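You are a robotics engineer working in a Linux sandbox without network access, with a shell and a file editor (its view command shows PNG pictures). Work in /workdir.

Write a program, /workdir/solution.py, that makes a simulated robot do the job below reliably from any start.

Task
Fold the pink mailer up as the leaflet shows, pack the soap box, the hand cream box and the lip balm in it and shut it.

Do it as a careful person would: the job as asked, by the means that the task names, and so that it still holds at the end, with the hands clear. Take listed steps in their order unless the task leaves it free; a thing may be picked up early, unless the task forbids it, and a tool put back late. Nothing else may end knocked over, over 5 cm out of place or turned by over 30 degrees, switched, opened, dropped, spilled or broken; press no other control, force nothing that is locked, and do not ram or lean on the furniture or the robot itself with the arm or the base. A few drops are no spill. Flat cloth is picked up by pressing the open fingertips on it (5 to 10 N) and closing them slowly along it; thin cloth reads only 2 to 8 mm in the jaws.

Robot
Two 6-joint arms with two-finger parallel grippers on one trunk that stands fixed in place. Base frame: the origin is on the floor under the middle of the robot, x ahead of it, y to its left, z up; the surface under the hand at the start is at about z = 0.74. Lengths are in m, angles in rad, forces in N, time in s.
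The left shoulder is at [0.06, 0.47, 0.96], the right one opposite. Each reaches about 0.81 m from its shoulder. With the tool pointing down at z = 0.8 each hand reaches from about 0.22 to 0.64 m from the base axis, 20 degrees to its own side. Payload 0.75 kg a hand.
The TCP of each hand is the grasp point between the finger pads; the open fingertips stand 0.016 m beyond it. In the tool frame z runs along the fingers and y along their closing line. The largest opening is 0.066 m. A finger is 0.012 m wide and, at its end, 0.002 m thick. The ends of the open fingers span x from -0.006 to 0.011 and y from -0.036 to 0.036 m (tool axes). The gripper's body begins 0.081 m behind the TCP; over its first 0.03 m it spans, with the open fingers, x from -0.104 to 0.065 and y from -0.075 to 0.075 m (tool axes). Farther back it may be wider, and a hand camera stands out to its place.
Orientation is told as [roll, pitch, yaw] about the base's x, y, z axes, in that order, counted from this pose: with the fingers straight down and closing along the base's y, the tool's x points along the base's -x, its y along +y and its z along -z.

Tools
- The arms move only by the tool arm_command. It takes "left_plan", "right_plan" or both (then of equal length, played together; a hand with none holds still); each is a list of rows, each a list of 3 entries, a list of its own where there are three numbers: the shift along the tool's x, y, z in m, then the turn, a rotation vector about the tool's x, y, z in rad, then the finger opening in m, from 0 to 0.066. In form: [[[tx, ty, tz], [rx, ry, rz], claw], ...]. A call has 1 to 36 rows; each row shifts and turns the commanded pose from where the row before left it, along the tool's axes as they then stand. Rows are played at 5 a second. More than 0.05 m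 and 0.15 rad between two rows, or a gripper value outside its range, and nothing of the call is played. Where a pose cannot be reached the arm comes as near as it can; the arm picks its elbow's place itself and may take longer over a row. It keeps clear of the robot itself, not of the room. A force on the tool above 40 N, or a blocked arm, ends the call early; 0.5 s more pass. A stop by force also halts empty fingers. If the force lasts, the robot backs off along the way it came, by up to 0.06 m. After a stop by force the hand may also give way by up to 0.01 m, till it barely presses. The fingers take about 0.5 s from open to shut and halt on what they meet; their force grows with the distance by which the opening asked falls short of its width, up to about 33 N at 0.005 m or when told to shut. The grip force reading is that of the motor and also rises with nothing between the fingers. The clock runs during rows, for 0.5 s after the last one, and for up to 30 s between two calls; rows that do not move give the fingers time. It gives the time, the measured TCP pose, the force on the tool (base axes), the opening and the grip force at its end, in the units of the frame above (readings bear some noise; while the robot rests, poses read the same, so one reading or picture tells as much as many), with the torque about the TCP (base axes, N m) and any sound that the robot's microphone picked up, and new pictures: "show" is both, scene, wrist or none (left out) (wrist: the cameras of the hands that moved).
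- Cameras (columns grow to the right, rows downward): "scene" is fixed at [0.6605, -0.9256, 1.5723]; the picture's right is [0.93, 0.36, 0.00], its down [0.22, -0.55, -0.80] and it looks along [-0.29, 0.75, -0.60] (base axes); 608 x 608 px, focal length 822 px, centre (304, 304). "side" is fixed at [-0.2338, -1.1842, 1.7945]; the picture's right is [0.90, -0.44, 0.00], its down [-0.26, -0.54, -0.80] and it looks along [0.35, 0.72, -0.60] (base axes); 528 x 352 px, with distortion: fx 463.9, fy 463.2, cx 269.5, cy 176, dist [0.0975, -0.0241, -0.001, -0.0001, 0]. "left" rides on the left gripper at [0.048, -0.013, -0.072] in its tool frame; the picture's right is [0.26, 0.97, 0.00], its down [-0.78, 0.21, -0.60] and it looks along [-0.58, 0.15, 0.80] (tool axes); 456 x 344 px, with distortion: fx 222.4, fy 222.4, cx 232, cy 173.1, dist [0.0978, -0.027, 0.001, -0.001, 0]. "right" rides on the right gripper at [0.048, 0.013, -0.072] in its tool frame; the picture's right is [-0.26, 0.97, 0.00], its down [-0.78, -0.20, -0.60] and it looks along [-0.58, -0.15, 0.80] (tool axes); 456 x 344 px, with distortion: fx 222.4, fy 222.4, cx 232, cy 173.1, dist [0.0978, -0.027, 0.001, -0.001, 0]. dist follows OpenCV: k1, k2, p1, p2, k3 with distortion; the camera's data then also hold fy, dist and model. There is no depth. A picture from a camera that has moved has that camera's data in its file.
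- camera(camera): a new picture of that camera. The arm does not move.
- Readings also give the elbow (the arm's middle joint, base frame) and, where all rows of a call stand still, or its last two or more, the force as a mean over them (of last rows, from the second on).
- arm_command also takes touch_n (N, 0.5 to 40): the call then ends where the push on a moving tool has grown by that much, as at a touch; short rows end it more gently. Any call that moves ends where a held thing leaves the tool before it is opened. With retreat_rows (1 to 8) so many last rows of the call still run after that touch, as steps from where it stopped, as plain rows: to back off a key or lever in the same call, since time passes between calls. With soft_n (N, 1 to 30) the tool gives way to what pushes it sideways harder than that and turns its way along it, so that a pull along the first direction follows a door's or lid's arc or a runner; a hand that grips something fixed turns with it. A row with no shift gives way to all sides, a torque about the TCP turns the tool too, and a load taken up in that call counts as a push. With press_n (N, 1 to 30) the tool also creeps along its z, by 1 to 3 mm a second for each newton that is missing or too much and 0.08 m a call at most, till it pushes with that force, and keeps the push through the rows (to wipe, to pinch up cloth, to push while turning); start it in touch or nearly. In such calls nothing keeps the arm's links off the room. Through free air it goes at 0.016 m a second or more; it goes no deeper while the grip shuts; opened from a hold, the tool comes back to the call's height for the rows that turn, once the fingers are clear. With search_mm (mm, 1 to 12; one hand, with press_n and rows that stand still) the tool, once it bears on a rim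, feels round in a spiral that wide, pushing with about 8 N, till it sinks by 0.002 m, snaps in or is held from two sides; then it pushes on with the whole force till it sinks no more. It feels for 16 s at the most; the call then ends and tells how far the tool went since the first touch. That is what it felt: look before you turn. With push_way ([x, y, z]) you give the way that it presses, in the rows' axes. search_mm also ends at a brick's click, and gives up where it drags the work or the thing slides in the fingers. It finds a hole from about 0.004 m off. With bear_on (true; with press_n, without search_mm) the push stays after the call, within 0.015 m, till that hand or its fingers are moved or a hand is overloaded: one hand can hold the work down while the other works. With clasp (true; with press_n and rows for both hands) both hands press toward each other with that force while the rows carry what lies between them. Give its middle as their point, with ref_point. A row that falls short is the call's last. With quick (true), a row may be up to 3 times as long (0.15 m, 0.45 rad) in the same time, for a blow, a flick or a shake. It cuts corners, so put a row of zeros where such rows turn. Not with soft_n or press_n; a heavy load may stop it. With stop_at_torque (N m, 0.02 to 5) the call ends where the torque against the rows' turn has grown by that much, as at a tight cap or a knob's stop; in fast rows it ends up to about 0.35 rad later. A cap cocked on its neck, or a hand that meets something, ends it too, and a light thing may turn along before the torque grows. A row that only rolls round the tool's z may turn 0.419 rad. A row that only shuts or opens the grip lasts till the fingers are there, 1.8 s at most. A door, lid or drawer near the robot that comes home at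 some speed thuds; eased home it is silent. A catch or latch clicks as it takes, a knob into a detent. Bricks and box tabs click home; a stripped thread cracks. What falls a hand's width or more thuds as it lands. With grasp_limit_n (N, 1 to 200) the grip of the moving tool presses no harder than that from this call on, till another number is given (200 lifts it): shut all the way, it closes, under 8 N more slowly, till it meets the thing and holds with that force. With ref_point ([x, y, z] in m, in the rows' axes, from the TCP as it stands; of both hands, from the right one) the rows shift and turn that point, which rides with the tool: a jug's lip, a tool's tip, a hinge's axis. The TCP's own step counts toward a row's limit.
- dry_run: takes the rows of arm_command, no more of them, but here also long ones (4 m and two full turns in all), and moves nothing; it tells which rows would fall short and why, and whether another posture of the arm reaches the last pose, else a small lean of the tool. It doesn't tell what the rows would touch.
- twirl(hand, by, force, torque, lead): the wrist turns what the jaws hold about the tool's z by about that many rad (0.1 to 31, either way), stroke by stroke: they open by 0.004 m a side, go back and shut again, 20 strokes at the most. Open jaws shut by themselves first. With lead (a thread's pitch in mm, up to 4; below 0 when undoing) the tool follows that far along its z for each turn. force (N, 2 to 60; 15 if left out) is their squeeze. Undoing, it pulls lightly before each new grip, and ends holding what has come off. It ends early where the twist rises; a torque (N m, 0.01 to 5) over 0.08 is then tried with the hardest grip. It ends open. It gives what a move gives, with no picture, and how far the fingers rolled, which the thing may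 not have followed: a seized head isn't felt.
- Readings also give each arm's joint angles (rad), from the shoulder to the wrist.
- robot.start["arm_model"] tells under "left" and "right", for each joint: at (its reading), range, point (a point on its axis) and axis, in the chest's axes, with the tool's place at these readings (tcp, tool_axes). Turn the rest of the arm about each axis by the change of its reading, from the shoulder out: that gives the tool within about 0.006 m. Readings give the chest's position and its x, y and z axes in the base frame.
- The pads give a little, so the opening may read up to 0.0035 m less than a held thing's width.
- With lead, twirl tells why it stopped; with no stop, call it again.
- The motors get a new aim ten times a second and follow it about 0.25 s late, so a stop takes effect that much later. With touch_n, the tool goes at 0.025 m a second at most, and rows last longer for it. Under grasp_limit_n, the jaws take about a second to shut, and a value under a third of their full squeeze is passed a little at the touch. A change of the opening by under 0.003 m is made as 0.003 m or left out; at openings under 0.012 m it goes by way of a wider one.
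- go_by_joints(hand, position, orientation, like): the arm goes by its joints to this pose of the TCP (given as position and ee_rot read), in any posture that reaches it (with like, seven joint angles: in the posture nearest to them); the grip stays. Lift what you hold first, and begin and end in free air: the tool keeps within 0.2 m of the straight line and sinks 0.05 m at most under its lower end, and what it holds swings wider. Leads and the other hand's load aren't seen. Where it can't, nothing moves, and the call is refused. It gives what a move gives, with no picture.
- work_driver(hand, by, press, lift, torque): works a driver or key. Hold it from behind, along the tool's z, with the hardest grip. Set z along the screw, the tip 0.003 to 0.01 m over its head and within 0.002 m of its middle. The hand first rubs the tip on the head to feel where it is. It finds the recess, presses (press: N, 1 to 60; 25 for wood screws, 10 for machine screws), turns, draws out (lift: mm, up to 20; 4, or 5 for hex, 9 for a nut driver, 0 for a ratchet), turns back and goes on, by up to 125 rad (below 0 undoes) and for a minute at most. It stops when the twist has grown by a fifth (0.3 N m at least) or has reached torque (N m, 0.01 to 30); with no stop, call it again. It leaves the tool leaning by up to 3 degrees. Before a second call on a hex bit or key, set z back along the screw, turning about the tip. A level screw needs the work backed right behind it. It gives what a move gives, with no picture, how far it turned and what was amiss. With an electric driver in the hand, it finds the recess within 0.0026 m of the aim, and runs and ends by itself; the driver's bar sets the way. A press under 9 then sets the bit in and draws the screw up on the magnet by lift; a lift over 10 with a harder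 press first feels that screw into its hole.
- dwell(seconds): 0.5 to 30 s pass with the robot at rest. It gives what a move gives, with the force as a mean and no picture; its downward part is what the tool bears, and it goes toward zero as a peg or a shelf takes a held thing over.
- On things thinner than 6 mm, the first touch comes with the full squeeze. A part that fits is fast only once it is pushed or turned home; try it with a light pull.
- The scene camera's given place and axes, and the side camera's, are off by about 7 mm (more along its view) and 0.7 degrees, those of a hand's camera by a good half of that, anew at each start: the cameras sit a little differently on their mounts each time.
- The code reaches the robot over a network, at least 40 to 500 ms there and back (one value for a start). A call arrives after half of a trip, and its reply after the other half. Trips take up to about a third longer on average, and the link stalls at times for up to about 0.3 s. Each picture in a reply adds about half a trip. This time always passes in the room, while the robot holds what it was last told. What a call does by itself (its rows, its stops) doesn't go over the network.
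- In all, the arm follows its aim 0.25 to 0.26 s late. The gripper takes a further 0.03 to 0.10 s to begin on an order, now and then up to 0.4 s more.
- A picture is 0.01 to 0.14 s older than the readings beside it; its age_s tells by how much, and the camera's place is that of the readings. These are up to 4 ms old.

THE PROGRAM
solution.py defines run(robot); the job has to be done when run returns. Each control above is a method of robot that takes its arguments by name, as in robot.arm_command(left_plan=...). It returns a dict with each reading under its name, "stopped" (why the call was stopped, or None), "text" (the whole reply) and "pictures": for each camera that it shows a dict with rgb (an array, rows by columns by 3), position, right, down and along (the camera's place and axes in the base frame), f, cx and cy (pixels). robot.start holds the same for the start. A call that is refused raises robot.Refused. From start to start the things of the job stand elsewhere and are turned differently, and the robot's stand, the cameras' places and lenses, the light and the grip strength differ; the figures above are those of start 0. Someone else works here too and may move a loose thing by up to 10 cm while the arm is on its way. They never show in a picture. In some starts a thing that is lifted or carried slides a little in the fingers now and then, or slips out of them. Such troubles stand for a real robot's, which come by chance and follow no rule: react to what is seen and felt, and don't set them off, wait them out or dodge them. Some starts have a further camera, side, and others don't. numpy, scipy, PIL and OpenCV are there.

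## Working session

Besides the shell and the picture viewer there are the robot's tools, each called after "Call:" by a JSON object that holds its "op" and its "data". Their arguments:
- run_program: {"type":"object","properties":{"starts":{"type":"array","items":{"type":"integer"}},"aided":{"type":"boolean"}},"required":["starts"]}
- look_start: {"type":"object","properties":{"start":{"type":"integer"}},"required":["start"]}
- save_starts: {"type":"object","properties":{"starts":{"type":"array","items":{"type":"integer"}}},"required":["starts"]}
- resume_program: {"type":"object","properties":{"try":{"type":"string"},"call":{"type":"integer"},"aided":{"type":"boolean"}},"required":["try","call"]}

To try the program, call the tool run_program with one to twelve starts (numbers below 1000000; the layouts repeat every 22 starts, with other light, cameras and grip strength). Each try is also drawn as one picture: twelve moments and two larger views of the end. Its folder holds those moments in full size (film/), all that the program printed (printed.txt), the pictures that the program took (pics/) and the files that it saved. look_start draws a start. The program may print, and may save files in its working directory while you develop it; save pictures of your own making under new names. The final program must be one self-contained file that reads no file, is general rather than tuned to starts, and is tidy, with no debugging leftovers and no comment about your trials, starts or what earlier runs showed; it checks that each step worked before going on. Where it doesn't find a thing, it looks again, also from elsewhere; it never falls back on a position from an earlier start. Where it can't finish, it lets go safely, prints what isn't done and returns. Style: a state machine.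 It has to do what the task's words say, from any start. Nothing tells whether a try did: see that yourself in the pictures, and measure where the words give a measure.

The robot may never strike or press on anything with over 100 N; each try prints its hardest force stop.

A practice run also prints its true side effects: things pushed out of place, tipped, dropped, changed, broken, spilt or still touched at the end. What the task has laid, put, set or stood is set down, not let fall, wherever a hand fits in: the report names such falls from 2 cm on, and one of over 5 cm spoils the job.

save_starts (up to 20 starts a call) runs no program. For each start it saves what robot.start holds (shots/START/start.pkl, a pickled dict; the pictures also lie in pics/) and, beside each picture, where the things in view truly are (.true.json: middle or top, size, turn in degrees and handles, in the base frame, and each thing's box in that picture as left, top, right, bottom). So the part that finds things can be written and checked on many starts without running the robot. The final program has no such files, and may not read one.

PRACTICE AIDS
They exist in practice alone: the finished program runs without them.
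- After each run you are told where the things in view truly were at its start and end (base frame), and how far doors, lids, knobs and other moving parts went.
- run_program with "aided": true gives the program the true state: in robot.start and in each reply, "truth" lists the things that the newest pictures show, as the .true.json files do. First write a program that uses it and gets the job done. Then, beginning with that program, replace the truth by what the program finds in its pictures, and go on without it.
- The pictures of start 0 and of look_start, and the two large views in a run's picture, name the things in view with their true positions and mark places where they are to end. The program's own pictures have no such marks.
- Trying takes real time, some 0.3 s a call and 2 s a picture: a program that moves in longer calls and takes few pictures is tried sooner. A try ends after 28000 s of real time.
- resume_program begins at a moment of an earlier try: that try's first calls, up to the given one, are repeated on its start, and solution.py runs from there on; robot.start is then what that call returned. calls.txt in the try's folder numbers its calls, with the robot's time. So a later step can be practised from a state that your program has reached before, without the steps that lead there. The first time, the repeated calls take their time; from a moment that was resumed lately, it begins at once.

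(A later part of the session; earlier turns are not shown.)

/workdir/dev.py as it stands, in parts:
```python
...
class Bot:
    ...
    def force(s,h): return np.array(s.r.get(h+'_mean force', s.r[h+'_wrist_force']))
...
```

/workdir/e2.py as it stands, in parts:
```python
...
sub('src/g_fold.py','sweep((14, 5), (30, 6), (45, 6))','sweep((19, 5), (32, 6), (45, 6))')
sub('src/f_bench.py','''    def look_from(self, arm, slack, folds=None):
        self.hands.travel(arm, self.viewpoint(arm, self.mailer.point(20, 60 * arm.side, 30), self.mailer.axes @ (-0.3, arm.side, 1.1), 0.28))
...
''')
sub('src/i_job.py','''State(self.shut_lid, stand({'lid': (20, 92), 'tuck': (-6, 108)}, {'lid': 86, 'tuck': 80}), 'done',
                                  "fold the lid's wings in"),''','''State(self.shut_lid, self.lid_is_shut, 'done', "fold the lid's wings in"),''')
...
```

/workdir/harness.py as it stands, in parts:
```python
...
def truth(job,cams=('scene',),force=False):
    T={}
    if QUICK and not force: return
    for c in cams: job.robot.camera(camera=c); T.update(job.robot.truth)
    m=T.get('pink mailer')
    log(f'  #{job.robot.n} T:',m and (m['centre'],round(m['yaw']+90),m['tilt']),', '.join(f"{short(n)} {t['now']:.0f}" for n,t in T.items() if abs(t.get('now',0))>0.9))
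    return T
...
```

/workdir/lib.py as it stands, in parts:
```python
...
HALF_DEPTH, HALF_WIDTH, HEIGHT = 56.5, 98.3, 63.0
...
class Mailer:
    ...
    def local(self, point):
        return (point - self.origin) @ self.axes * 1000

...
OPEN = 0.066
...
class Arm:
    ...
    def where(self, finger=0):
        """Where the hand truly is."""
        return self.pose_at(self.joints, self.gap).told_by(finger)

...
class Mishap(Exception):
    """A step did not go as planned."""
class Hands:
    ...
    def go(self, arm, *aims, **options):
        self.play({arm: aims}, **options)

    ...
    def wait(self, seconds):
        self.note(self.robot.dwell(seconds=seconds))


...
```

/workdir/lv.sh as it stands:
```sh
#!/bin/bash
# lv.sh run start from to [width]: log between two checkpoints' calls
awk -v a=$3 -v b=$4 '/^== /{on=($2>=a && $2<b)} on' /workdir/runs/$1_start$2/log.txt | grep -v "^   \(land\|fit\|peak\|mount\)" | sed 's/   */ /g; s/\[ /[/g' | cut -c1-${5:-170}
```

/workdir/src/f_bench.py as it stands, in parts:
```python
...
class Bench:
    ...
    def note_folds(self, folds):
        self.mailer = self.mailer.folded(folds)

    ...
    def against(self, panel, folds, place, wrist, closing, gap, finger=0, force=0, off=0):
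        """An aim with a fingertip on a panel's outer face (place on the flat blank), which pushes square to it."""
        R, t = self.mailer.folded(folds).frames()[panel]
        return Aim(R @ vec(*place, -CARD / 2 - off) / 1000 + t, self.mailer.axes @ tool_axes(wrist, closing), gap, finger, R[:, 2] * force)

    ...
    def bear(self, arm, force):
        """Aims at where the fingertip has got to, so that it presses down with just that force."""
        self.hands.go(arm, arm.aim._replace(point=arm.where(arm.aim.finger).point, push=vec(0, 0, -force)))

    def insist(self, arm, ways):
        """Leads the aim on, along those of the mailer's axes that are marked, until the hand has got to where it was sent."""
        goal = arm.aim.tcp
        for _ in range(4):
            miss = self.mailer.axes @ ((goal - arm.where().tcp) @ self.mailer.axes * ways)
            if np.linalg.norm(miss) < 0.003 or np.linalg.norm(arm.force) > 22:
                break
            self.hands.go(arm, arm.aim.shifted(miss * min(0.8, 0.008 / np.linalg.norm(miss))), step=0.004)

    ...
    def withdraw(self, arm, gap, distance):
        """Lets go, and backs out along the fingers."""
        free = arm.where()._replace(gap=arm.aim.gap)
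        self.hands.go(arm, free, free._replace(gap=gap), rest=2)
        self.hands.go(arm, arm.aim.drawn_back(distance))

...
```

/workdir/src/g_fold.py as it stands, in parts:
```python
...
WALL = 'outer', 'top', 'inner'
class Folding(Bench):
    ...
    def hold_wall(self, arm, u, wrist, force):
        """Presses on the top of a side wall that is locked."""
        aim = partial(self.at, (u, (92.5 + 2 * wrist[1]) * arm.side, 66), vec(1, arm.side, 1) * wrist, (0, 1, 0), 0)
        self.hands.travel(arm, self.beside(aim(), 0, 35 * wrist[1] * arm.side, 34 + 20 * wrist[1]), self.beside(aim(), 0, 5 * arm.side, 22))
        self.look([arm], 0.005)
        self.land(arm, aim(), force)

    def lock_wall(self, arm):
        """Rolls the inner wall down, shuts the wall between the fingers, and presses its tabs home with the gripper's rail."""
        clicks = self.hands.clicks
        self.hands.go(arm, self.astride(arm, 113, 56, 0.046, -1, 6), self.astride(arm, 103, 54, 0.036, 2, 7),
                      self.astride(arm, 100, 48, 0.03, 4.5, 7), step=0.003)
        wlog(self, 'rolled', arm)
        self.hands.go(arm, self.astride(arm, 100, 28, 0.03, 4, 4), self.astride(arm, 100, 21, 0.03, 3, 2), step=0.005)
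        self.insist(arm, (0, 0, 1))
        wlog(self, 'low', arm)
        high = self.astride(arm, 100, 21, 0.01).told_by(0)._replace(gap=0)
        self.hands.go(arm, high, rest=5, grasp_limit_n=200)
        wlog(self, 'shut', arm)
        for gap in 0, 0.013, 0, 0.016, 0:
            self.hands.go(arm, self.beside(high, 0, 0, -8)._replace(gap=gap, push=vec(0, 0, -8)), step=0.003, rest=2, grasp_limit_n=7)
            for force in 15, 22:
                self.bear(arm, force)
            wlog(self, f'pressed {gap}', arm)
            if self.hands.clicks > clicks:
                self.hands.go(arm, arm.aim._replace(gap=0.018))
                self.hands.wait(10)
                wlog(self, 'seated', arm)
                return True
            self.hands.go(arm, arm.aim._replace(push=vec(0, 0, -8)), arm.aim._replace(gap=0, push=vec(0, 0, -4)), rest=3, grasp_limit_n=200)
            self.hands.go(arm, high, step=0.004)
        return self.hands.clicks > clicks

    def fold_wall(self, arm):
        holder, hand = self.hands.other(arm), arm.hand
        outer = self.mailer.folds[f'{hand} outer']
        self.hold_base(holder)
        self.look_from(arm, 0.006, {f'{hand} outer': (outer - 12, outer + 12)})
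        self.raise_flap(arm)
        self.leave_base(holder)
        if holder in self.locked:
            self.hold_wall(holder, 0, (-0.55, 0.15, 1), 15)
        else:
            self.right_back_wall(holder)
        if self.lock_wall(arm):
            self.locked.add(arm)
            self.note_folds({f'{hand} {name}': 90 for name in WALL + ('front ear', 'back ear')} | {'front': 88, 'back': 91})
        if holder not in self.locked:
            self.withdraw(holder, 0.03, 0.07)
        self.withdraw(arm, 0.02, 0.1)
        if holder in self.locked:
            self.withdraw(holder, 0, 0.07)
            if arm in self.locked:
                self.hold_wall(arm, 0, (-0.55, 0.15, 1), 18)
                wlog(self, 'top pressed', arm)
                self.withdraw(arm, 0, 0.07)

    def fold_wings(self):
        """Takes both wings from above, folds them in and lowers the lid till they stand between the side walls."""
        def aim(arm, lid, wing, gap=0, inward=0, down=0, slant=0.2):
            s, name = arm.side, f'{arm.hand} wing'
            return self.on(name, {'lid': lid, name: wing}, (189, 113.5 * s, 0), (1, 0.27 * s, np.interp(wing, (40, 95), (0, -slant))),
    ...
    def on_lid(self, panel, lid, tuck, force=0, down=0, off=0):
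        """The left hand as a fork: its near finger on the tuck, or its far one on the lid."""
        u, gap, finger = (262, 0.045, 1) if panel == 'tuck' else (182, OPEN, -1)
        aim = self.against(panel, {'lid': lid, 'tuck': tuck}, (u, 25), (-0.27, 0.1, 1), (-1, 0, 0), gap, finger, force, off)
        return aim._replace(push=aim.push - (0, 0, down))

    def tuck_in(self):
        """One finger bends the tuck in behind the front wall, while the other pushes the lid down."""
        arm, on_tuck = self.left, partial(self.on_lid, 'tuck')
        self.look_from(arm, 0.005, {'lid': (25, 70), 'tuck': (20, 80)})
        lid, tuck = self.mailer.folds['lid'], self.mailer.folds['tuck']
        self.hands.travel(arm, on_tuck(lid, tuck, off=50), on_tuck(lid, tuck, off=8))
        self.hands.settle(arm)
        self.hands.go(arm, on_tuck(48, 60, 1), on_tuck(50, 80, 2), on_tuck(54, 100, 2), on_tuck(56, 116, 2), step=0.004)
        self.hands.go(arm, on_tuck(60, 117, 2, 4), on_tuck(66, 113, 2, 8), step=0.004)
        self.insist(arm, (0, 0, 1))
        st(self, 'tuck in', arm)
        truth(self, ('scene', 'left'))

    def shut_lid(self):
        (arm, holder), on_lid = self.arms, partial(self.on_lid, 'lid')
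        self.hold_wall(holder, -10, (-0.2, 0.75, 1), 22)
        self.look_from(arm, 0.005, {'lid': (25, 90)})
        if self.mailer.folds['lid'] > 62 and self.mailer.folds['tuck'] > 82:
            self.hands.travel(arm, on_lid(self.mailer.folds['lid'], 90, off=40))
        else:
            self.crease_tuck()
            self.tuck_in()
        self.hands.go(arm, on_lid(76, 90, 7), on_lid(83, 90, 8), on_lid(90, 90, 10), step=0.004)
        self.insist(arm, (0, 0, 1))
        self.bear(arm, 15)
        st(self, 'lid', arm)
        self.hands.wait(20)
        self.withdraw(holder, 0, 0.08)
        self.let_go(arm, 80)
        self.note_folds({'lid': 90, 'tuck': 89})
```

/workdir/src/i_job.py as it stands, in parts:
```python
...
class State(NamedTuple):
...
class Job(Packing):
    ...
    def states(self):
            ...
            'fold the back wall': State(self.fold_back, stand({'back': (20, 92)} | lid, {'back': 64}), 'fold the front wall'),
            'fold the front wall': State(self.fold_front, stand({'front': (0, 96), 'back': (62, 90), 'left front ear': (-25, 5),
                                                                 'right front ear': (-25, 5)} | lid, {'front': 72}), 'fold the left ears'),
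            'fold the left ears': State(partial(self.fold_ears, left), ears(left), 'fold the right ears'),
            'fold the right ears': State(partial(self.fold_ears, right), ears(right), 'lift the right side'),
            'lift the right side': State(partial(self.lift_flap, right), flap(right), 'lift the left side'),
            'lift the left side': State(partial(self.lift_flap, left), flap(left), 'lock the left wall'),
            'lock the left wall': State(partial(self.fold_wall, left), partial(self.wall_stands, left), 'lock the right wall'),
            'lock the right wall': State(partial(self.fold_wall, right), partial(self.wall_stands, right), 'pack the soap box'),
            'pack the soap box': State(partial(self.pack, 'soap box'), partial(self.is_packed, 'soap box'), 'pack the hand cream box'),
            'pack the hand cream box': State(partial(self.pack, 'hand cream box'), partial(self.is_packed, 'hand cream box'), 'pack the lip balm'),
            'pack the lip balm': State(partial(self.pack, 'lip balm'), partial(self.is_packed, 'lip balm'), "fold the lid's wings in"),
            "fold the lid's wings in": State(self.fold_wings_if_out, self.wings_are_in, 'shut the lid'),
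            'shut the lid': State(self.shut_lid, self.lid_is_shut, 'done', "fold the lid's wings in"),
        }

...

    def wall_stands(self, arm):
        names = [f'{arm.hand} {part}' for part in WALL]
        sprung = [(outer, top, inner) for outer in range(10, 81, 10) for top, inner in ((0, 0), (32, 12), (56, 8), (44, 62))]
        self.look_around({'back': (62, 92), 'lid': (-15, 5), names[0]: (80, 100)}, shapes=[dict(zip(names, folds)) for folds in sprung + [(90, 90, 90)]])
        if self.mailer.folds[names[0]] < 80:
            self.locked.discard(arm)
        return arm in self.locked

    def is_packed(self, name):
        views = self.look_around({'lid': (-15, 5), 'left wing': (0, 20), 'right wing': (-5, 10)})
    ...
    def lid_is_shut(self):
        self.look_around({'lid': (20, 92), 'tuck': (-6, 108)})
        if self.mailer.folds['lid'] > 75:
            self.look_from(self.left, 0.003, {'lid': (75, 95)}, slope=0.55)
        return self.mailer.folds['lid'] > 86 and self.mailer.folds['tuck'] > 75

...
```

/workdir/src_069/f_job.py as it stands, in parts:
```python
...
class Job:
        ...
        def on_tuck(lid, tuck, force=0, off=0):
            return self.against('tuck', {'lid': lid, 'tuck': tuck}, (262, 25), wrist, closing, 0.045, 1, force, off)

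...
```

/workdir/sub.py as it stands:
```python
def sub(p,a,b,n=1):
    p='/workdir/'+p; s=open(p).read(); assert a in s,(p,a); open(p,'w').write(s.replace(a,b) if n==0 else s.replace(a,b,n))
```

```bash
cd /workdir && for a in "23 490" "29 473" "32 511" "32 537" "37 445"; do set -- $a; echo "--- $a"; awk -v a=$2 '/^== /{on=($2==a)} on' runs/083_start$1/log.txt | grep -v "^   \(fit\|peak\|mount\)" | grep -v "rolled\| low \| shut \|pressed 0" | sed 's/   */ /g; s/\[ /[/g' | cut -c1-190; done
```

```text
--- 23 490
== 490 lock the right wall (0) t=841
 land 3 [0.2 -0.1 -4.5] [-3.3 4.4 7.1]
 borne 22 [0.4 -0.5 1.4] [3.8 -4.3 23.1]
 #499 SEEN 0.411 0.012 -1 share 0.91 n 883 err -1 2 1| R.outer 16/?
504 raised [87.5 79.3 11.8 88. 87.7] roll 91.1 gap 48.0 grip 0.3 F [-2.7 -2.5 2.8] tip [32.9 -61.5 73.3]
 #510 SEEN 0.410 0.014 -2 share 0.98 n 781 err -3 3 0| R.top 60/82 R.inner 35/10
 land 3 [-0. 1.5 -4.6] [-3.2 2.8 8.2]
 borne 15 [0. -1. 1.] [2. -1.9 17.9]
 #525 ! heard: click, click
533 seated [90.2 81.5 97.8 88.1 89.3] roll 179.3 gap 18.1 grip 0.1 F [4.3 1. 25.4] tip [40.2 -94.6 12.2]
 #541 SEEN 0.409 0.014 -2 share 0.84 n 685 err -3 3 0| R.top 90/82 R.inner 90/98
 land 5 [0.3 -2.3 -3.9] [0.9 0.5 5. ]
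 borne 18 [11. 12.4 27.4] [-0.7 -0.5 0.8]
MISHAP a fingertip slid off the card
 #556 SEEN 0.399 -0.018 5 share 0.85 n 1267 err -0 3 1| back 92/? lid -10/-8 R.outer 93/90
--- 29 473
== 473 lock the right wall (0) t=877
 land 1 [-1.3 1.4 -3.8] [-2.1 3.1 5. ]
 borne 22 [0.2 1.2 0.1] [5.5 -8.1 20.4]
 #483 SEEN 0.424 0.011 0 share 0.82 n 969 err -4 -0 1|
491 raised [85.2 79. 15.9 88.5 87.6] roll 94.9 gap 48.4 grip 0.5 F [-2.1 -1.2 2.6] tip [32.3 -63.9 73.2]
 #497 SEEN 0.423 0.011 -0 share 0.93 n 944 err -5 -1 1| R.front ear 83/89 R.top 60/80 R.inner 35/15
 land 1 [-2.2 1. -3.8] [-1.4 1.6 5.3]
 borne 15 [0.3 -0. 0.3] [-1.6 0.2 18.2]
 #512 ! heard: click, click
520 seated [89.6 81.2 98.1 88.3 89.1] roll 179.3 gap 18.0 grip 0.0 F [3.5 1.5 25.5] tip [36.4 -91.5 12.9]
 #528 SEEN 0.423 0.012 -1 share 0.88 n 1020 err -4 1 1| R.top 90/81 R.inner 90/98
 land 7 [-1.1 -3.6 -4.7] [-0.4 0.5 5. ]
 borne 18 [11.3 14. 29.9] [-0.2 0.3 1.6]
MISHAP a fingertip slid off the card
 #545 SEEN 0.423 -0.030 -6 share 0.87 n 1714 err -1 1 1| back 93/? lid -14/-10 R.outer 91/90
--- 32 511
== 511 lock the right wall (0) t=864
 land 3 [-2.3 0.9 -4.4] [-7.1 6.9 18. ]
 borne 22 [-0.2 -0.1 0.4] [-6.1 7.2 37. ]
 #521 SEEN 0.419 0.009 2 share 0.87 n 759 err 0 0 0| L.top 90/81 L.inner 90/99 R.outer 20/? R.inner 0/10
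 #523 STOP stopped in row 32 (left hand): the force on the tool passed its limit at 40 N (the reading [-1.6, 0.6, 3.4] [1.0, 0.6, 1.3]
MISHAP stopped in row 32 (left hand): the force on the tool passed its limit at 40 N (the readings are from after the stop); the commanded pose is now the measured one
 #537 SEEN 0.415 0.022 1 share 0.84 n 979 err 0 1 -0| back 89/? lid -9/? L.top 90/81 L.inner 90/99 R.outer 48/51 R.top 32/18 R.inner 12/20
--- 32 537
== 537 lock the right wall (1) t=921
 land 1 [-0.3 -0.1 -3.9] [-2.7 3.3 8.5]
 borne 22 [-0.2 0.3 -0.1] [2.5 -0.9 25.3]
 #546 SEEN 0.415 0.020 0 share 0.90 n 554 err 0 0 -1| L.top 90/81 L.inner 90/99 R.outer 48/? R.top 32/18 R.inner 12/20
551 raised [90.4 47.1 39.8 88.7 87.8] roll 86.9 gap 47.6 grip 0.0 F [-1.9 -1.7 3.4] tip [31.9 -61.9 77.3]
 #557 SEEN 0.416 0.023 -0 share 1.00 n 754 err 0 1 -1| L.top 90/81 L.inner 90/99 R.front ear 84/90 R.top 60/48
 land 1 [-2.1 3.7 -5.9] [-1. 1. 8.9]
 borne 15 [-0.5 0.6 0.9] [-2.9 2.1 17.4]
 #565 STOP stopped in row 1 (right hand): the held thing left the tool; the commanded pose is now the [-1.8, 1.0, 4.6] [0.5, 0.2, -0.5]
 #573 ! heard: click, click
581 seated [90.1 84.6 94.7 89.3 89.4] roll 179.3 gap 17.9 grip 0.1 F [2.6 -0.1 26.4] tip [37.7 -93.9 11. ]
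 #589 SEEN 0.415 0.022 -1 share 0.98 n 848 err -0 -1 -1| R.top 90/85
 land 1 [-0.4 -3.5 -4.8] [0.7 -0.8 3.4]
 borne 18 [12.5 12.5 30. ] [0.4 1. 2. ]
MISHAP a fingertip slid off the card
 #602 SEEN 0.410 -0.015 -2 share 0.88 n 1452 err 0 -1 0| back 89/? lid -4/-7 R.outer 91/90
--- 37 445
== 445 lock the right wall (0) t=772
 land 3 [-2.3 3.7 -5.6] [-6.6 6.2 17.3]
 borne 22 [0.6 -0.1 1.3] [-8.4 9.2 35.9]
 #455 SEEN 0.411 0.004 0 share 0.90 n 653 err 2 1 0| L.top 90/81 L.inner 90/98 R.outer 18/?
462 raised [81.1 84.4 14.3 88.5 nan] roll 98.7 gap 47.9 grip 0.0 F [-2.6 -1.9 2.1] tip [34.1 -63.1 72.1]
 #468 SEEN 0.412 0.011 -1 share 0.82 n 471 err 2 1 0| L.top 90/81 L.inner 90/98 R.front ear 97/88 R.outer 85/75 R.top 60/90 R.inner 35/13
 land 1 [-6.7 2.9 -6.3] [0.6 0. 0.8]
 borne 15 [1.1 -1.5 6.3] [1. -1.4 15.3]
 #479 STOP stopped in row 6 (right hand): the force on the tool passed its limit at 40 N (the reading [-1.9, 1.4, 5.1] [-1.3, -0.2, 4.7]
MISHAP stopped in row 6 (right hand): the force on the tool passed its limit at 40 N (the readings are from after the stop); the commanded pose is now the measured one
 #492 SEEN 0.420 0.024 3 share 0.81 n 901 err 2 4 -0| back 89/? lid -11/? R.front ear 97/88 R.outer 48/51 R.top 56/54 R.inner 8/10
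```

```bash
cd /workdir && ./lv.sh 083 37 445 560 170 | tail -32; diff src_081/g_fold.py src/g_fold.py | grep -A8 -B3 "top pressed"
```

```text
== 445 lock the right wall (0) t=772
 borne 22 [0.6 -0.1 1.3] [-8.4 9.2 35.9]
 #455 SEEN 0.411 0.004 0 share 0.90 n 653 err 2 1 0| L.top 90/81 L.inner 90/98 R.outer 18/?
462 raised [81.1 84.4 14.3 88.5 nan] roll 98.7 gap 47.9 grip 0.0 F [-2.6 -1.9 2.1] tip [34.1 -63.1 72.1]
 #468 SEEN 0.412 0.011 -1 share 0.82 n 471 err 2 1 0| L.top 90/81 L.inner 90/98 R.front ear 97/88 R.outer 85/75 R.top 60/90 R.inner 35/13
 borne 15 [1.1 -1.5 6.3] [1. -1.4 15.3]
478 rolled [90.4 79.7 15.6 nan 88.2] roll 95.3 gap 31.5 grip 5.0 F [-9.2 -12.3 24.9] tip [46.2 -91.1 68.9]
 #479 STOP stopped in row 6 (right hand): the force on the tool passed its limit at 40 N (the reading [-1.9, 1.4, 5.1] [-1.3, -0.2, 4.7]
MISHAP stopped in row 6 (right hand): the force on the tool passed its limit at 40 N (the readings are from after the stop); the commanded pose is now the measured one
 #492 SEEN 0.420 0.024 3 share 0.81 n 901 err 2 4 -0| back 89/? lid -11/? R.front ear 97/88 R.outer 48/51 R.top 56/54 R.inner 8/10
== 492 lock the right wall (1) t=852
 borne 22 [-0.4 -0.8 0.2] [2.1 -0.8 21. ]
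 #505 SEEN 0.420 0.021 3 share 0.86 n 422 err 1 1 -0| R.outer 50/?
513 raised [88.5 98.3 36.2 88.6 88.2] roll 134.5 gap 47.1 grip 1.2 F [-6.4 -14.7 11.6] tip [44. -114. 46.3]
 #519 SEEN 0.420 0.022 2 share 0.86 n 436 err 1 1 -1| R.front ear 97/89 R.top 60/98
 borne 15 [-0.3 -0.5 1.1] [-2.8 4.2 19.6]
526 rolled [90.4 99.5 38.7 nan 88.2] roll 138.2 gap 30.8 grip 5.3 F [-5. -10. 8.6] tip [37. -99.6 43.4]
530 low [90.4 99.4 56.6 88.6 88.2] roll 156.0 gap 30.3 grip 4.0 F [-2.9 -7.4 8. ] tip [44.6 -99.4 21.3]
533 shut [89.8 73.8 106.4 88.1 87.8] roll 180.2 gap 8.5 grip 22.2 F [2. 1.1 1.7] tip [43.7 -96. 22.2]
538 pressed 0 [89.7 78.4 102. 88.2 87.8] roll 180.4 gap 8.5 grip 21.6 F [4.5 1.7 22.2] tip [44.1 -96.1 22.5]
 #541 ! heard: click, click
545 pressed 0.013 [89.8 81.8 97.5 88.6 89. ] roll 179.3 gap 12.5 grip 0.1 F [4.6 1.3 28.6] tip [39.8 -95. 11.6]
549 seated [89.8 81.9 97.4 88.6 89.2] roll 179.3 gap 17.5 grip 0.1 F [3.5 0.6 30.8] tip [40. -96.5 10.8]
 #557 SEEN 0.421 0.019 2 share 0.88 n 508 err 2 1 -0| R.top 90/82 R.inner 90/97
 borne 18 [0.4 3.4 3.4] [4.4 2.2 20.9]
562 top pressed [89.6 94.9 85.5 89.2 89.3] roll 180.4 gap 0.0 grip 20.1 F [4.4 2.2 20.9] tip [-2.4 -93.1 66.7]
 #570 SEEN 0.420 0.018 2 share 0.88 n 1152 err 1 1 0| lid -12/-10
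```

```bash
cd /workdir && for d in runs/082_start* runs/083_start*; do grep -B3 "top pressed" $d/log.txt | sed 's/   */ /g; s/\[ /[/g' | sed -E 's/.*SEEN.*err ([^|]*).*/err \1/; s/roll.*tip/tip/' | tr '\n' '|' | cut -c1-230; echo; done; grep -n -A5 "def hold_wall" src_081/g_fold.py; grep -c "slid off" runs/08[0-3]*/log.txt | grep -v ":0"
```

```text
err 3 0 0| land 3 [-0.4 -1.1 -3.4] [-1. -1.5 6.8]| borne 18 [0.8 3.3 3.8] [1.8 0.6 21. ]|601 top pressed [89.6 94.9 85.5 89.2 89.2] tip [-0.5 -95.2 62.6]|

err -1 -3 -0| land 5 [0.3 -4.4 -4.2] [-0.3 0.1 5.5]| borne 18 [0.3 1. 1.5] [2.5 0.8 18.4]|602 top pressed [89.6 94.9 85.5 90. 89.4] tip [-0.6 -89.2 63.7]|


err 2 -2 0| land 3 [1. -1.9 -4.4] [-1.5 -2.1 5.9]| borne 18 [0.5 3.2 2.8] [3.4 1.6 18.2]|622 top pressed [89.6 94. 86.4 89.3 89.2] tip [-1.6 -94.2 64.6]|

err 3 -0 0| land 1 [-2.6 -2. -3.6] [0.2 0.4 2.5]| borne 18 [0.1 3.7 1.1] [0.2 -1. 20.3]|598 top pressed [89.5 86.9 92.4 89.3 89.4] tip [2.4 -94.4 67.5]|

err 1 -3 0| land 7 [-2.2 -3.7 -3.6] [1.4 1.1 1.6]| borne 18 [0.6 -0.3 3.7] [0.7 0.1 18.9]|518 top pressed [89.6 94.9 85.4 89.8 89.2] tip [1.6 -88.6 58.9]|

err 2 1 -0| land 1 [2. -3. -5.1] [-2.6 -1.7 6.6]| borne 18 [0.4 3.4 3.4] [4.4 2.2 20.9]|562 top pressed [89.6 94.9 85.5 89.2 89.3] tip [-2.4 -93.1 66.7]|

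err -2 -0 0| land 3 [-2.5 -1.3 -4.3] [0.3 1.4 7.4]| borne 18 [0.3 1.7 1. ] [-0.3 1.1 20.9]|511 top pressed [89.6 92.9 87.5 89.4 89.3] tip [2.3 -93.1 66.3]|

err -1 0 -0| land 3 [-0.6 -0.8 -3.8] [-1.3 0.1 3.4]| borne 18 [-0.1 4.8 3.2] [0. -0.3 22. ]|529 top pressed [89.6 94.9 85.5 89.5 89.4] tip [1.1 -96.9 63.6]|

331:    def hold_wall(self, arm, u, wrist, force):
332-        """Presses on the top of a side wall that is locked."""
333-        aim = partial(self.at, (u, (92.5 + wrist[1]) * arm.side, 66), vec(1, arm.side, 1) * wrist, (0, 1, 0), 0)
334-        self.hands.travel(arm, self.beside(aim(), 0, 35 * wrist[1] * arm.side, 34 + 20 * wrist[1]), self.beside(aim(), 0, 5 * arm.side, 22))
335-        self.look([arm], 0.005)
336-        self.land(arm, aim(), force)
runs/083_start23/log.txt:1
runs/083_start29/log.txt:1
runs/083_start32/log.txt:1grep: runs/082_start0/log.txt: No such file or directory
```

```bash
cd /workdir && for d in runs/083_start*; do awk '/^== /{on=($0 ~ /wings in|shut the lid/)} on' $d/log.txt | grep "^   land" | sed 's/   */ /g; s/\[ /[/g' | awk '{printf "%s ", $4}'; echo -n "| "; done; echo; for d in runs/083_start*; do awk '/^== /{on=($0 ~ /right wall/)} on' $d/log.txt | grep -B1 "^   borne 15" | grep land | sed 's/   */ /g; s/\[ /[/g' | awk '{printf "%s ", $4}'; echo -n "| "; done; echo; for a in "32 783" "33 766" "41 672"; do set -- $a; echo "--- $a"; ./lv.sh 083 $1 $2 9999 190 | grep -v "borne\| T: " | tail -12; done
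```

```text
-2.9 -2.1 | | 0.2 -1.5 -1.4 -1.4 | -1.5 -2.7 | -2.2 -2.7 | -3.2 -1.1 -0.5 | -2.4 -0.4 -2.3 | -2.2 -1.2 | -1.1 0.7 -4. 1.9 | -2.8 -1.9 | 0.3 -1.9 | -2.7 -1.5 -2.3 | 
1.5 | 2.4 1.7 0.6 | 1. | 2.3 | 2.9 | 3.7 | 3. | 2.1 | 3.9 | 2.9 4.5 | 3.5 | 2.2 | 
--- 32 783
#814 lid l tip [6.6 27.9 83. ] lag [0.5 0. 2.3] F [1.6 -0.2 10.2] gap 64.7
 #824 SEEN 0.410 0.019 -5 share 0.79 n 1233 err -0 -1 -0| lid 82/78 tuck 90/99 L.wing 82/89 R.inner 90/85 R.wing 83/89
 #828 SEEN 0.410 0.018 -5 share 0.80 n 950 err -0 -2 -0| tuck 90/99 L.wing 82/89 R.inner 90/85 R.wing 83/89
== 828 fold the lid's wings in (1) t=1437
 #834 SEEN 0.410 0.019 -5 share 0.82 n 1182 err -0 -1 -0| lid 83/78 tuck 90/99 L.wing 84/89 R.inner 90/85 R.wing 84/89
== 834 shut the lid (1) t=1443
 #838 SEEN 0.409 0.019 -5 share 0.93 n 622 err -1 -1 -0| tuck 90/99 R.inner 90/85
 #848 SEEN 0.410 0.017 -5 share 0.90 n 769 err -0 -2 -0| lid 80/78 tuck 90/99 R.inner 90/85
#852 lid l tip [-6.2 26.4 65.7] lag [-0.1 0.6 -0.4] F [-3.7 3. 22.2] gap 65.9
 #862 SEEN 0.410 0.017 -5 share 0.85 n 1386 err -0 -1 -0| lid 104/92 tuck 90/88 R.inner 90/85
 #866 SEEN 0.410 0.016 -5 share 0.88 n 1051 lid 104/92 R.inner 90/85
END done
--- 33 766
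#803 lid l tip [2.4 32.1 78.7] lag [1.9 0.7 1.7] F [1.8 -2.5 6.7] gap 65.5
 #813 SEEN 0.406 0.013 1 share 1.00 n 1525 err 3 -3 1| lid 84/80 tuck 90/97 L.wing 96/89
 #817 SEEN 0.406 0.012 0 share 0.92 n 1153 err 3 -4 0| lid 78/80 tuck 90/97 L.wing 96/89
== 817 fold the lid's wings in (1) t=1438
 #823 SEEN 0.405 0.013 0 share 0.96 n 1451 err 2 -3 0| lid 80/80 tuck 90/97 L.wing 90/89 R.wing 90/88
== 823 shut the lid (1) t=1445
 #827 SEEN 0.404 0.014 0 share 0.95 n 730 err 1 -2 0| tuck 90/97
 #837 SEEN 0.406 0.012 0 share 0.93 n 869 err 3 -4 0| lid 76/80 tuck 90/97
#841 lid l tip [-12.3 26.7 61.7] lag [-0.3 0.4 -0. ] F [-4.8 5.1 22.7] gap 66.0
 #851 SEEN 0.407 0.011 0 share 0.94 n 1588 err 3 -3 0| lid 89/92 tuck 85/88
 #855 SEEN 0.407 0.010 0 share 0.93 n 1322 lid 87/92
END done
--- 41 672
#710 lid l tip [4. 32.5 82.4] lag [2.4 -0.8 2.8] F [1.5 -2.2 6. ] gap 65.1
 #720 SEEN 0.412 0.020 -3 share 0.98 n 1710 err 1 1 -0| lid 79/82 tuck 96/96
 #724 SEEN 0.412 0.017 -3 share 0.98 n 1379 err 1 -2 -0| lid 79/82
== 724 fold the lid's wings in (1) t=1432
 #730 SEEN 0.411 0.020 -3 share 0.97 n 1513 err 0 1 -0| lid 80/82 L.wing 89/89
== 730 shut the lid (1) t=1439
 #734 SEEN 0.411 0.020 -4 share 1.01 n 851 err -0 1 -1|
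 #744 SEEN 0.411 0.018 -4 share 0.96 n 979 err 0 -2 -1| lid 78/82
#748 lid l tip [-13.2 26.8 67. ] lag [0.9 -0.1 0. ] F [2.9 -3.7 13.2] gap 66.0
 #758 SEEN 0.411 0.019 -3 share 0.91 n 1588 err -1 1 -0| tuck 87/88
 #762 SEEN 0.411 0.017 -3 share 0.93 n 1196 lid 89/92
END done
```

```bash
cd /workdir && cat > /tmp/e.py <<'EOF'
from sub import sub
G='src/g_fold.py'; J='src/i_job.py'; F='src/f_bench.py'
sub(F,'''so that it presses down with just that force."""
''','''so that it presses down with just that force."""
        arm.trim = np.zeros(6)
''')
sub(G,"(u, (92.5 + 2 * wrist[1]) * arm.side, 66)","(u, 95 * arm.side, 66)")
sub(G,'''        if self.lock_wall(arm):
            self.locked.add(arm)
            self.note_folds({f'{hand} {name}': 90 for name in WALL + ('front ear', 'back ear')} | {'front': 88, 'back': 91})
        if holder not in self.locked:''','''        self.lock_wall(arm)
        if holder not in self.locked:''')
sub(G,'''            self.withdraw(holder, 0, 0.07)
            if arm in self.locked:
                self.hold_wall(arm, 0, (-0.55, 0.15, 1), 18)
                wlog(self, 'top pressed', arm)
                self.withdraw(arm, 0, 0.07)
''','''            self.withdraw(holder, 0, 0.07)

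    def seat_walls(self):
        for arm in self.arms:
            self.hold_wall(arm, 0, (-0.55, 0.15, 1), 17)
        self.hands.wait(3)
        for arm in self.arms[::-1]:
            wlog(self, 'top pressed', arm)
            self.withdraw(arm, 0, 0.07)
''')
sub(G,'''                wlog(self, 'seated', arm)
                return True
''','''                wlog(self, 'seated', arm)
                break
''')
sub(G,'''        return self.hands.clicks > clicks

''','''        if self.hands.clicks > clicks:
            self.note_locked(arm)

''')
sub(G,'''    def lock_wall(self, arm):''','''    def note_locked(self, arm):
        self.locked.add(arm)
        self.note_folds({f'{arm.hand} {name}': 90 for name in WALL + ('front ear', 'back ear')} | {'front': 89, 'back': 89})

    def lock_wall(self, arm):''')
sub(J,'''    def wall_stands(self, arm):
''','''    def wall_stands(self, arm):
        """A wall that is not locked springs open. One that stands without having clicked is pressed once more before it counts."""
''')
sub(J,'''            self.locked.discard(arm)
''','''            self.locked.discard(arm)
        elif arm in self.locked or self.attempt and self.mailer.folds[names[2]] > 80:
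            self.note_locked(arm)
''')
sub(J,'''partial(self.wall_stands, right), 'pack the soap box'),
''','''partial(self.wall_stands, right), 'press the walls home'),
            'press the walls home': State(self.seat_walls, partial(self.wall_stands, right), 'pack the soap box', 'lock the right wall'),
''')
sub(G,'''        u, gap, finger = (262, 0.045, 1) if panel == 'tuck' else (182, OPEN, -1)
        aim = self.against(panel, {'lid': lid, 'tuck': tuck}, (u, 25), (-0.27, 0.1, 1), (-1, 0, 0), gap, finger, force, off)''','''        u, lean, gap, finger = (262, 0.27, 0.045, 1) if panel == 'tuck' else (182, 0.05, OPEN, -1)
        aim = self.against(panel, {'lid': lid, 'tuck': tuck}, (u, 25), (-lean, 0.1, 1), (-1, 0, 0), gap, finger, force, off)''')
sub(G,'''        self.hands.go(arm, on_tuck(48, 60, 1), on_tuck(50, 80, 2), on_tuck(54, 100, 2), on_tuck(56, 116, 2), step=0.004)
        self.hands.go(arm, on_tuck(60, 117, 2, 4), on_tuck(66, 113, 2, 8), step=0.004)
        self.insist(arm, (0, 0, 1))
        st(self, 'tuck in', arm)
        truth(self, ('scene', 'left'))
''','''        bent = 118 + 4 * (self.attempt % 3)
        self.hands.go(arm, on_tuck(48, 60, 1), on_tuck(50, 80, 2), on_tuck(53, 100, 2), on_tuck(54, bent, 2), step=0.004)
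        st(self, 'tuck bent', arm)
        truth(self, ('scene', 'left'))
        self.hands.go(arm, on_tuck(60, bent, 2, 1), on_tuck(67, bent - 2, 2, 3), step=0.004)
        self.insist(arm, (0, 0, 1), 14)
        st(self, 'tuck in', arm)
        truth(self, ('scene', 'left'))
        u, _, w = self.mailer.local(arm.where(1).point)
        if u < -HALF_DEPTH or w > 82:
            raise Mishap('the tuck did not go in behind the front wall')
''')
sub(F,"def insist(self, arm, ways):","def insist(self, arm, ways, limit=22):")
sub(F,"np.linalg.norm(arm.force) > 22:","np.linalg.norm(arm.force) > limit:")
sub(G,"on_lid(76, 90, 7), on_lid(83, 90, 8), on_lid(90, 90, 10)","on_lid(73, 90, 3), on_lid(82, 90, 5), on_lid(90, 90, 10)")
sub(G,'''        st(self, 'lid', arm)
''','''        st(self, 'lid', arm)
        if self.mailer.local(arm.where(-1).point)[2] > HEIGHT + 11:
            raise Mishap('the lid does not go down')
''')
sub(J,"return self.mailer.folds['lid'] > 86 and","return self.mailer.folds['lid'] > 85 and")
EOF
python /tmp/e.py 2>&1 || PYTHONPATH=. python /tmp/e.py; python build.py; cat src/h_pack.py
```

```text
# ---------------------------------------------------------------- packing

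# Where each item comes down in the box and where it is slid to (u, v); the cream pushes the soap aside to make room.
PLACES = {'soap box': [(4, -36)], 'hand cream box': [(1, 12), (3, -5)], 'lip balm': [(2, 44)]}


def leaning(pitch):
    """The tool's axes with its camera toward +x, its fingers closing along y and its wrist pitched back by so many degrees."""
    return tool_axes(ry(-pitch) @ (0, 0, 1), (0, -1, 0))


class Packing(Folding):
    """Finds the three items, clears them out of the way of the folding, and lays them in the box."""

    def __init__(self, robot):
        super().__init__(robot)
        self.packed = set()
        self.fetched_by = self.right    # the arm that last went for an item

    def scan(self):
        """Looks over the table to both sides of the mailer, each time from a little elsewhere."""
        views, (dx, dy) = [], ((0, 0), (0.04, -0.07), (-0.03, 0.05), (0.07, 0))[self.attempt % 4]
        for ahead, x, y in (0.42, -0.55, 0), (0.52, -0.25, -0.5), (0.34, 0.05, -0.5), (0.42, 0.05, 0.5):
            aims = {}
            for arm, lean in product(self.arms, (0.2, 0.6, 1)):
                aim = self.viewpoint(arm, vec(ahead + dx, (0.33 + dy) * arm.side, TABLE), (x * lean, y * lean * arm.side, 1), 0.37)
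                if arm not in aims or aim.clearance(rim_points(self.mailer)) > 0.05:
                    aims[arm] = aim
            self.hands.travel_both(aims)
            views += [self.eyes.from_hand(arm) for arm in self.arms]
        self.hands.travel_both({arm: self.parked(arm) for arm in self.arms})
        views += self.eyes.from_room()
        found = {name: search_item(views, name, self.mailer) for name in SHAPES if name not in self.packed}
        self.items = {name: item for name, item in found.items() if item}
        self.clutter = find_clutter(views, self.items.values())
        seen_items(self, views)

    def hand_for(self, item):
        return self.left if item.centre[1] > self.mailer.y else self.right

    def can_reach(self, arm, aim):
        return arm.reaches(aim) and arm.reaches(aim.shifted(vec(0, 0, 0.085)))

    def grasp_of(self, item, packing):
        """The best way to take the item from above, or None; for packing, only a way that also fits into the box."""
        arm, obstacles, ways = self.hand_for(item), self.obstacles(item.name), []
        headings = range(0, 360, 20) if item.round else (0, 180, 10, -10, 170, 190)
        for heading, pitch, roll, offset in product(headings, (15, 23, 7, 31, -3, -15, -27), (0, 6, -6, 13, -13), (0, 0.015, -0.015)):
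            if not (packing and (pitch < -5 or abs(roll) > 6) or offset and (packing or item.round)):
                skew = 0 if item.round else abs((heading + 90) % 180 - 90)
                ways.append((abs(pitch - 15) / 10 + abs(roll) / 5 + skew / 9 + abs(offset) / 0.012, heading, pitch, roll, offset))
        gap = min(item.width + 0.022, OPEN)
        for margin, (_, heading, pitch, roll, offset) in product((0.02, 0.01), sorted(ways)):
            point = item.centre * (1, 1, 0) + item.axes[:, 0] * offset + (0, 0, TABLE + 0.0045 + gap / 2 * np.radians(abs(roll)))
            aim = Aim(point, rz(item.yaw + heading) @ rx(roll) @ leaning(pitch), gap)
            if aim.clearance(obstacles) > margin and self.can_reach(arm, aim):
                return aim
        return None

    def pick(self, name, grasp):
        """Takes an item; gives how it lies in the hand: its centre and axes in the frame of the hand's aim."""
        item = self.items[name]
        arm = self.fetched_by = self.hand_for(item)
        self.move_clear(arm, grasp.shifted(vec(0, 0, 0.06)), (0.1, 0.17, 0.25), name)
        del self.items[name]
        found = fit_item(self.eyes.from_hand(arm), item, [0.01, 0.01, 0.002, 0.01, 0.01, 0.15])
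        if found is None:
            raise Mishap(f'the {name} is not where it was')
        twist = rz(found.yaw - item.yaw)
        grasp = grasp._replace(point=vec(*(found.centre + twist @ (grasp.point - item.centre))[:2], grasp.point[2]), axes=twist @ grasp.axes)
        item = Item.lying(name, *found.centre[:2], found.yaw)
        self.hands.travel(arm, grasp.shifted(vec(0, 0, 0.022)), step=0.02)
        self.hands.settle(arm)
        self.hands.go(arm, grasp, step=0.01)
        self.hands.go(arm, grasp._replace(gap=0), grasp_limit_n=8)
        st(self, f'gripped {name}', arm)
        if not 0.012 < arm.gap < item.width + 0.008:
            raise Mishap(f'the fingers missed the {name}')
        self.hands.loaded, hand = arm, arm.where()
        self.carry(arm.aim.shifted(vec(0, 0, 0.03)), step=0.01)
        return item._replace(centre=(item.centre - hand.point) @ hand.axes * (1, 0, 1), axes=hand.axes.T @ item.axes)

    def carry(self, *aims, step):
        arm = self.hands.loaded
        self.hands.go(arm, *aims, step=step)
        if arm.gap < 0.01:
            raise Mishap('an item slipped out of the fingers')

    def look_at_load(self, held):
        """Measures anew how an item lies in the hand."""
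        view, hand = self.eyes.from_hand(self.hands.loaded), self.hands.loaded.where()
        found = fit_item(view, held._replace(centre=hand.point + hand.axes @ held.centre, axes=hand.axes @ held.axes),
                         [0.005, 0.005 if held.round else 0.002, 0.002, 0.03, 0.1, 0.08])
        return held._replace(centre=(found.centre - hand.point) @ hand.axes, axes=hand.axes.T @ found.axes) if found else held

    def set_down(self, height):
        """Lowers the load till the fingertips are at that height, and lets go."""
        arm = self.hands.loaded
        self.carry(arm.aim._replace(point=vec(*arm.aim.point[:2], height), push=vec(0, 0, -2)), step=0.006)
        st(self, 'set down', arm)
        self.hands.loaded = None
        self.withdraw(arm, arm.gap + 0.009, 0.1)

    def room_from_folding(self, item):
        """How far (m) an item lies from where the blank and the hand at its wing will pass."""
        start = self.mailer
        way = vec(self.flat_place() - start.x, WORK_Y - start.y, -start.yaw)
        places = [start.moved(*way * share) for share in (0.3, 0.6, 1)] + [Mailer(x, WORK_Y, 0) for x in (0.33, WORK_X, WORK_X + 0.015)]
        wing = [(x, WORK_Y + v, 0) for x in np.arange(0.4, 0.6, 0.01) for v in (0.16, 0.18)]
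        points = np.vstack([wing] + [points_of(place) for place in places for points_of in (rim_points, face_points)])
        return KDTree(points[:, :2]).query(rim_points(item)[:, :2])[0].min()

    def in_the_way(self):
        return [name for name, item in self.items.items() if self.room_from_folding(item) < 0.045 or not self.grasp_of(item, True)]

    def free_spot(self, item, grasp):
        """The item, lying at a place that is clear and from which it can be packed, and the hand's aim there."""
        arm, obstacles = self.hand_for(item), self.obstacles(item.name)
        others, spots = KDTree(obstacles[:, :2]), []
        for x, y in product(np.arange(0.27, 0.6, 0.02), np.arange(0.22, 0.44, 0.02) * arm.side):
            for turned in (0,) if item.round else (0, 30, -30, 60, -60, 90, -90):
                spot = Item.lying(item.name, x, y, item.yaw + turned)
                room = others.query(rim_points(spot)[::4, :2])[0].min()
                if room > 0.025:
                    spots.append((np.linalg.norm(spot.centre - item.centre) + abs(turned) / 1500 - 4 * min(room, 0.07), x, y, turned))
        for _, x, y, turned in sorted(spots):
            spot = Item.lying(item.name, x, y, item.yaw + turned)
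            aim = Aim(spot.centre + rz(turned) @ (grasp.point - item.centre), rz(turned) @ grasp.axes, grasp.gap)
            if (aim.clearance(obstacles) > 0.025 and self.room_from_folding(spot) > 0.055 and self.can_reach(arm, aim)
                    and self.grasp_of(spot, True)):
                return spot, aim._replace(gap=0)
        return None

    def move_aside(self, name):
        """Lays an item at a free spot; tells whether there was one, and a way to take it."""
        grasp = self.grasp_of(self.items[name], True) or self.grasp_of(self.items[name], False)
        plan = grasp and self.free_spot(self.items[name], grasp)
        if plan:
            (spot, aim), arm = plan, self.hand_for(self.items[name])
            log('   aside', name, spot.centre * 1000, spot.yaw)
            self.pick(name, grasp)
            self.move_clear(arm, aim.shifted(vec(0, 0, 0.03)), (0.04, 0.1, 0.17), step=0.02)
            self.set_down(aim.point[2] - 0.001)
            self.items[name] = spot
            self.move_clear(arm, self.parked(arm), (0.1, 0.25))
        return bool(plan)

    def find_again(self, name):
        """Looks for an item that was moved or fell; if it may lie close by the box, that is set farther off."""
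        self.scan()
        if name not in self.items or abs(self.mailer.local(self.items[name].centre)[1]) < HALF_WIDTH + 85:
            self.set_box(WORK_Y - 0.08 * self.fetched_by.side)
            self.scan()
        if name not in self.items:
            raise Mishap(f'the {name} is not in sight')

    def pack(self, name):
        if name in self.items:
            self.set_box(WORK_Y)
        else:
            self.find_again(name)
        arm, grasp = self.hand_for(self.items[name]), self.grasp_of(self.items[name], True)
        if grasp is None:
            if not self.move_aside(name):
                del self.items[name]
            raise Mishap(f'the {name} cannot be packed as it lay')
        held, (first, *_), (*_, last) = self.pick(name, grasp), PLACES[name], PLACES[name]
        self.move_clear(arm, Aim(self.mailer.point(0, first[1], 95), self.mailer.axes @ leaning(15), 0), (0.095, 0.17, 0.25))
        held = self.look_at_load(held)
        self.look([arm], 0.004)
        skew = 0 if held.round else (held._replace(axes=leaning(15) @ held.axes).yaw + 90) % 180 - 90
        axes = self.mailer.axes @ rz(-skew) @ leaning(15)

        def aim(u, v, rise):
            return Aim(self.mailer.point(u, v, CARD + rise + SHAPES[name].half[2] * 1000) - axes @ held.centre, axes, 0)

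        for rise in 70, 25:
            self.carry(aim(*first, rise), step=0.012)
            self.hands.settle(arm)
        if first != last:
            self.carry(aim(*first, 4), aim(*last, 4), step=0.006)
            self.insist(arm, (1, 1, 0))
        self.set_down(aim(*last, -1).point[2])
```

```bash
cd /workdir && ./lv.sh 083 39 530 790 170 | grep -v " T: \|borne" | head -70; ./lv.sh 083 23 229 300 170 | head -20
```

```text
== 547 pack the soap box (1) t=1032
 items {'soap': [362.0, -385.0, [-3.0, 2.0]], 'hand': [310.0, -318.0, [-2.0, 4.0]], 'lip ': [532.0, 337.0, [1.0, -6.0]]} 3929
 #567 STOP stopped in row 3 (right hand): the force on the tool passed its limit at 59 N (the reading [0.4, -0.5, -0.1] [-3.2, -0.9, 20.3]
MISHAP stopped in row 3 (right hand): the force on the tool passed its limit at 59 N (the readings are from after the stop); the commanded pose is now the measured one
 #577 SEEN 0.404 0.022 0 share 0.84 n 1319 err -3 0 -1| L.wing 9/10 R.wing -1/1
 in box soap box 0.0
== 577 pack the soap box (2) t=1094
 items {'soap': [365.0, -388.0, [0.0, -1.0]], 'hand': [312.0, -320.0, [1.0, 2.0]], 'lip ': [530.0, 340.0, [-1.0, -3.0]]} 3385
#598 gripped soap box r tip [-45.2 -407.8 6. ] lag [1.6 -1. 1.9] F [-0.3 0.1 0.7] gap 44.5
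 #605 SEEN 0.404 0.022 0 share 0.85 n 707 err -3 0 -1|
#616 set down r tip [2.2 -37.6 7.8] lag [2.6 1.5 3.5] F [-1.2 0.2 2. ] gap 43.8
 #624 SEEN 0.404 0.019 1 share 0.80 n 1234 err -3 -1 -0| R.wing 0/1
 in box soap box 1.01
== 624 pack the hand cream box (0) t=1170
#629 gripped hand cream box r tip [-101.2 -338.3 3. ] lag [1.5 -0.1 1.5] F [-1.7 0.2 2.1] gap 27.2
 #636 SEEN 0.405 0.019 1 share 0.89 n 699 err -2 -1 -0|
#647 set down r tip [1.7 -4.4 4.2] lag [4.4 -2.5 2.8] F [-1. 1.4 5.9] gap 26.9
 #655 SEEN 0.406 0.011 1 share 0.82 n 1197 err -3 -0 -1| L.wing 10/10
 in box hand cream box 1.42
== 655 pack the lip balm (0) t=1218
#661 gripped lip balm l tip [136.5 325.1 3.4] lag [-0.5 0.1 1.1] F [-1. 0.9 0.6] gap 41.3
 #667 SEEN 0.407 0.009 1 share 0.85 n 602 err -2 -2 -1|
#672 set down l tip [3.8 45.4 5.7] lag [-1.2 -1.4 -0.3] F [-1.4 0.3 6. ] gap 41.0
 #680 SEEN 0.404 0.018 -0 share 0.83 n 1241 err -2 -1 -0| L.wing 9/10
 in box lip balm 0.24
== 680 pack the lip balm (1) t=1256
 items {} 4090
 #709 SEEN 0.407 -0.055 1 share 0.86 n 1352 err -2 -1 -0|
 items {} 3971
MISHAP the lip balm is not in sight
 #733 SEEN 0.406 -0.054 1 share 0.84 n 1332 err -3 -0 0| L.wing 7/10 R.wing -0/1
 in box lip balm 0.39
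== 733 fold the lid's wings in (0) t=1357
 #745 SEEN 0.398 0.018 -0 share 0.82 n 1220 err -4 -1 -0|
#752 pinched l tip [64.3 112.5 132.9] lag [-0.5 0.8 0.8] F [1.3 0.4 1.5] gap 1.9
#752 pinched r tip [66.8 -112.7 131.7] lag [0.2 -0.7 1.5] F [3.4 3. 0.5] gap 1.9
#753 wings l tip [-19.2 83.8 76.1] lag [2.3 2.8 2.5] F [0.6 -2.7 3.4] gap 3.8
#753 wings r tip [-18.5 -82.4 75.7] lag [1.7 -4.1 3. ] F [-2.1 0.7 4.9] gap 3.5
 #768 SEEN 0.399 0.017 2 share 0.82 n 784 err -3 -1 -0|
 #772 SEEN 0.399 0.018 2 share 0.82 n 604 err -3 -0 0|
 #791 SEEN 0.400 0.017 2 share 0.91 n 1086 err -3 -2 0| lid 36/35 L.wing 83/87
== 229 fold the left ears (0) t=396
 borne 2 [1.7 1. 0.2] [-1.4 0.7 4.9]
#237 pinched r tip [-55.7 -37.4 5.2] lag [0.8 2.3 0. ] F [-1. 0.2 3.3] gap 2.0
 #242 SEEN 0.400 0.015 3 share 0.94 n 1216 err -2 2 0|
 #247 STOP stopped in row 1 (left hand): the arm was blocked; the commanded pose is now the measured [-1.3, 1.2, 0.9] [0.0, -0.9, 1.3]
MISHAP stopped in row 1 (left hand): the arm was blocked; the commanded pose is now the measured one
 #259 SEEN 0.401 0.014 3 share 0.86 n 1612 err -2 2 0| back 68/?
== 259 fold the left ears (1) t=450
 borne 2 [-0.4 0.2 -0.2] [-2. -2.8 1.1]
#269 pinched r tip [-54.3 -31.1 6.6] lag [-0.7 0. -0.3] F [-1.5 -1.7 0.4] gap 2.0
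 #274 SEEN 0.401 0.015 3 share 0.93 n 1226 err -3 3 0|
#280 left back ear l tip [36.7 70. 27.4] lag [-3.2 2.4 -2.8] F [-0.9 2.4 1.8] gap 0.0
 #281 T: ([0.404, 0.01, 0.741], 2, 0) L.back ear 131, front 89, R.front ear -13, L.top 1, L.front ear -13, back 71, L.lid wing 7, lid -8
#289 left front ear l tip [-31.9 66.4 16.9] lag [3.3 3. 1.1] F [-0.5 3. 2. ] gap 0.0
 #290 T: ([0.404, 0.01, 0.742], 2, 0) L.front ear 148, front 89, L.back ear 78, R.front ear -13, L.top 1, back 71, R.back ear -1
 #303 SEEN 0.400 0.011 2 share 0.92 n 1463 err -3 2 0| back 71/? L.front ear 100/88 L.back ear 92/78
```

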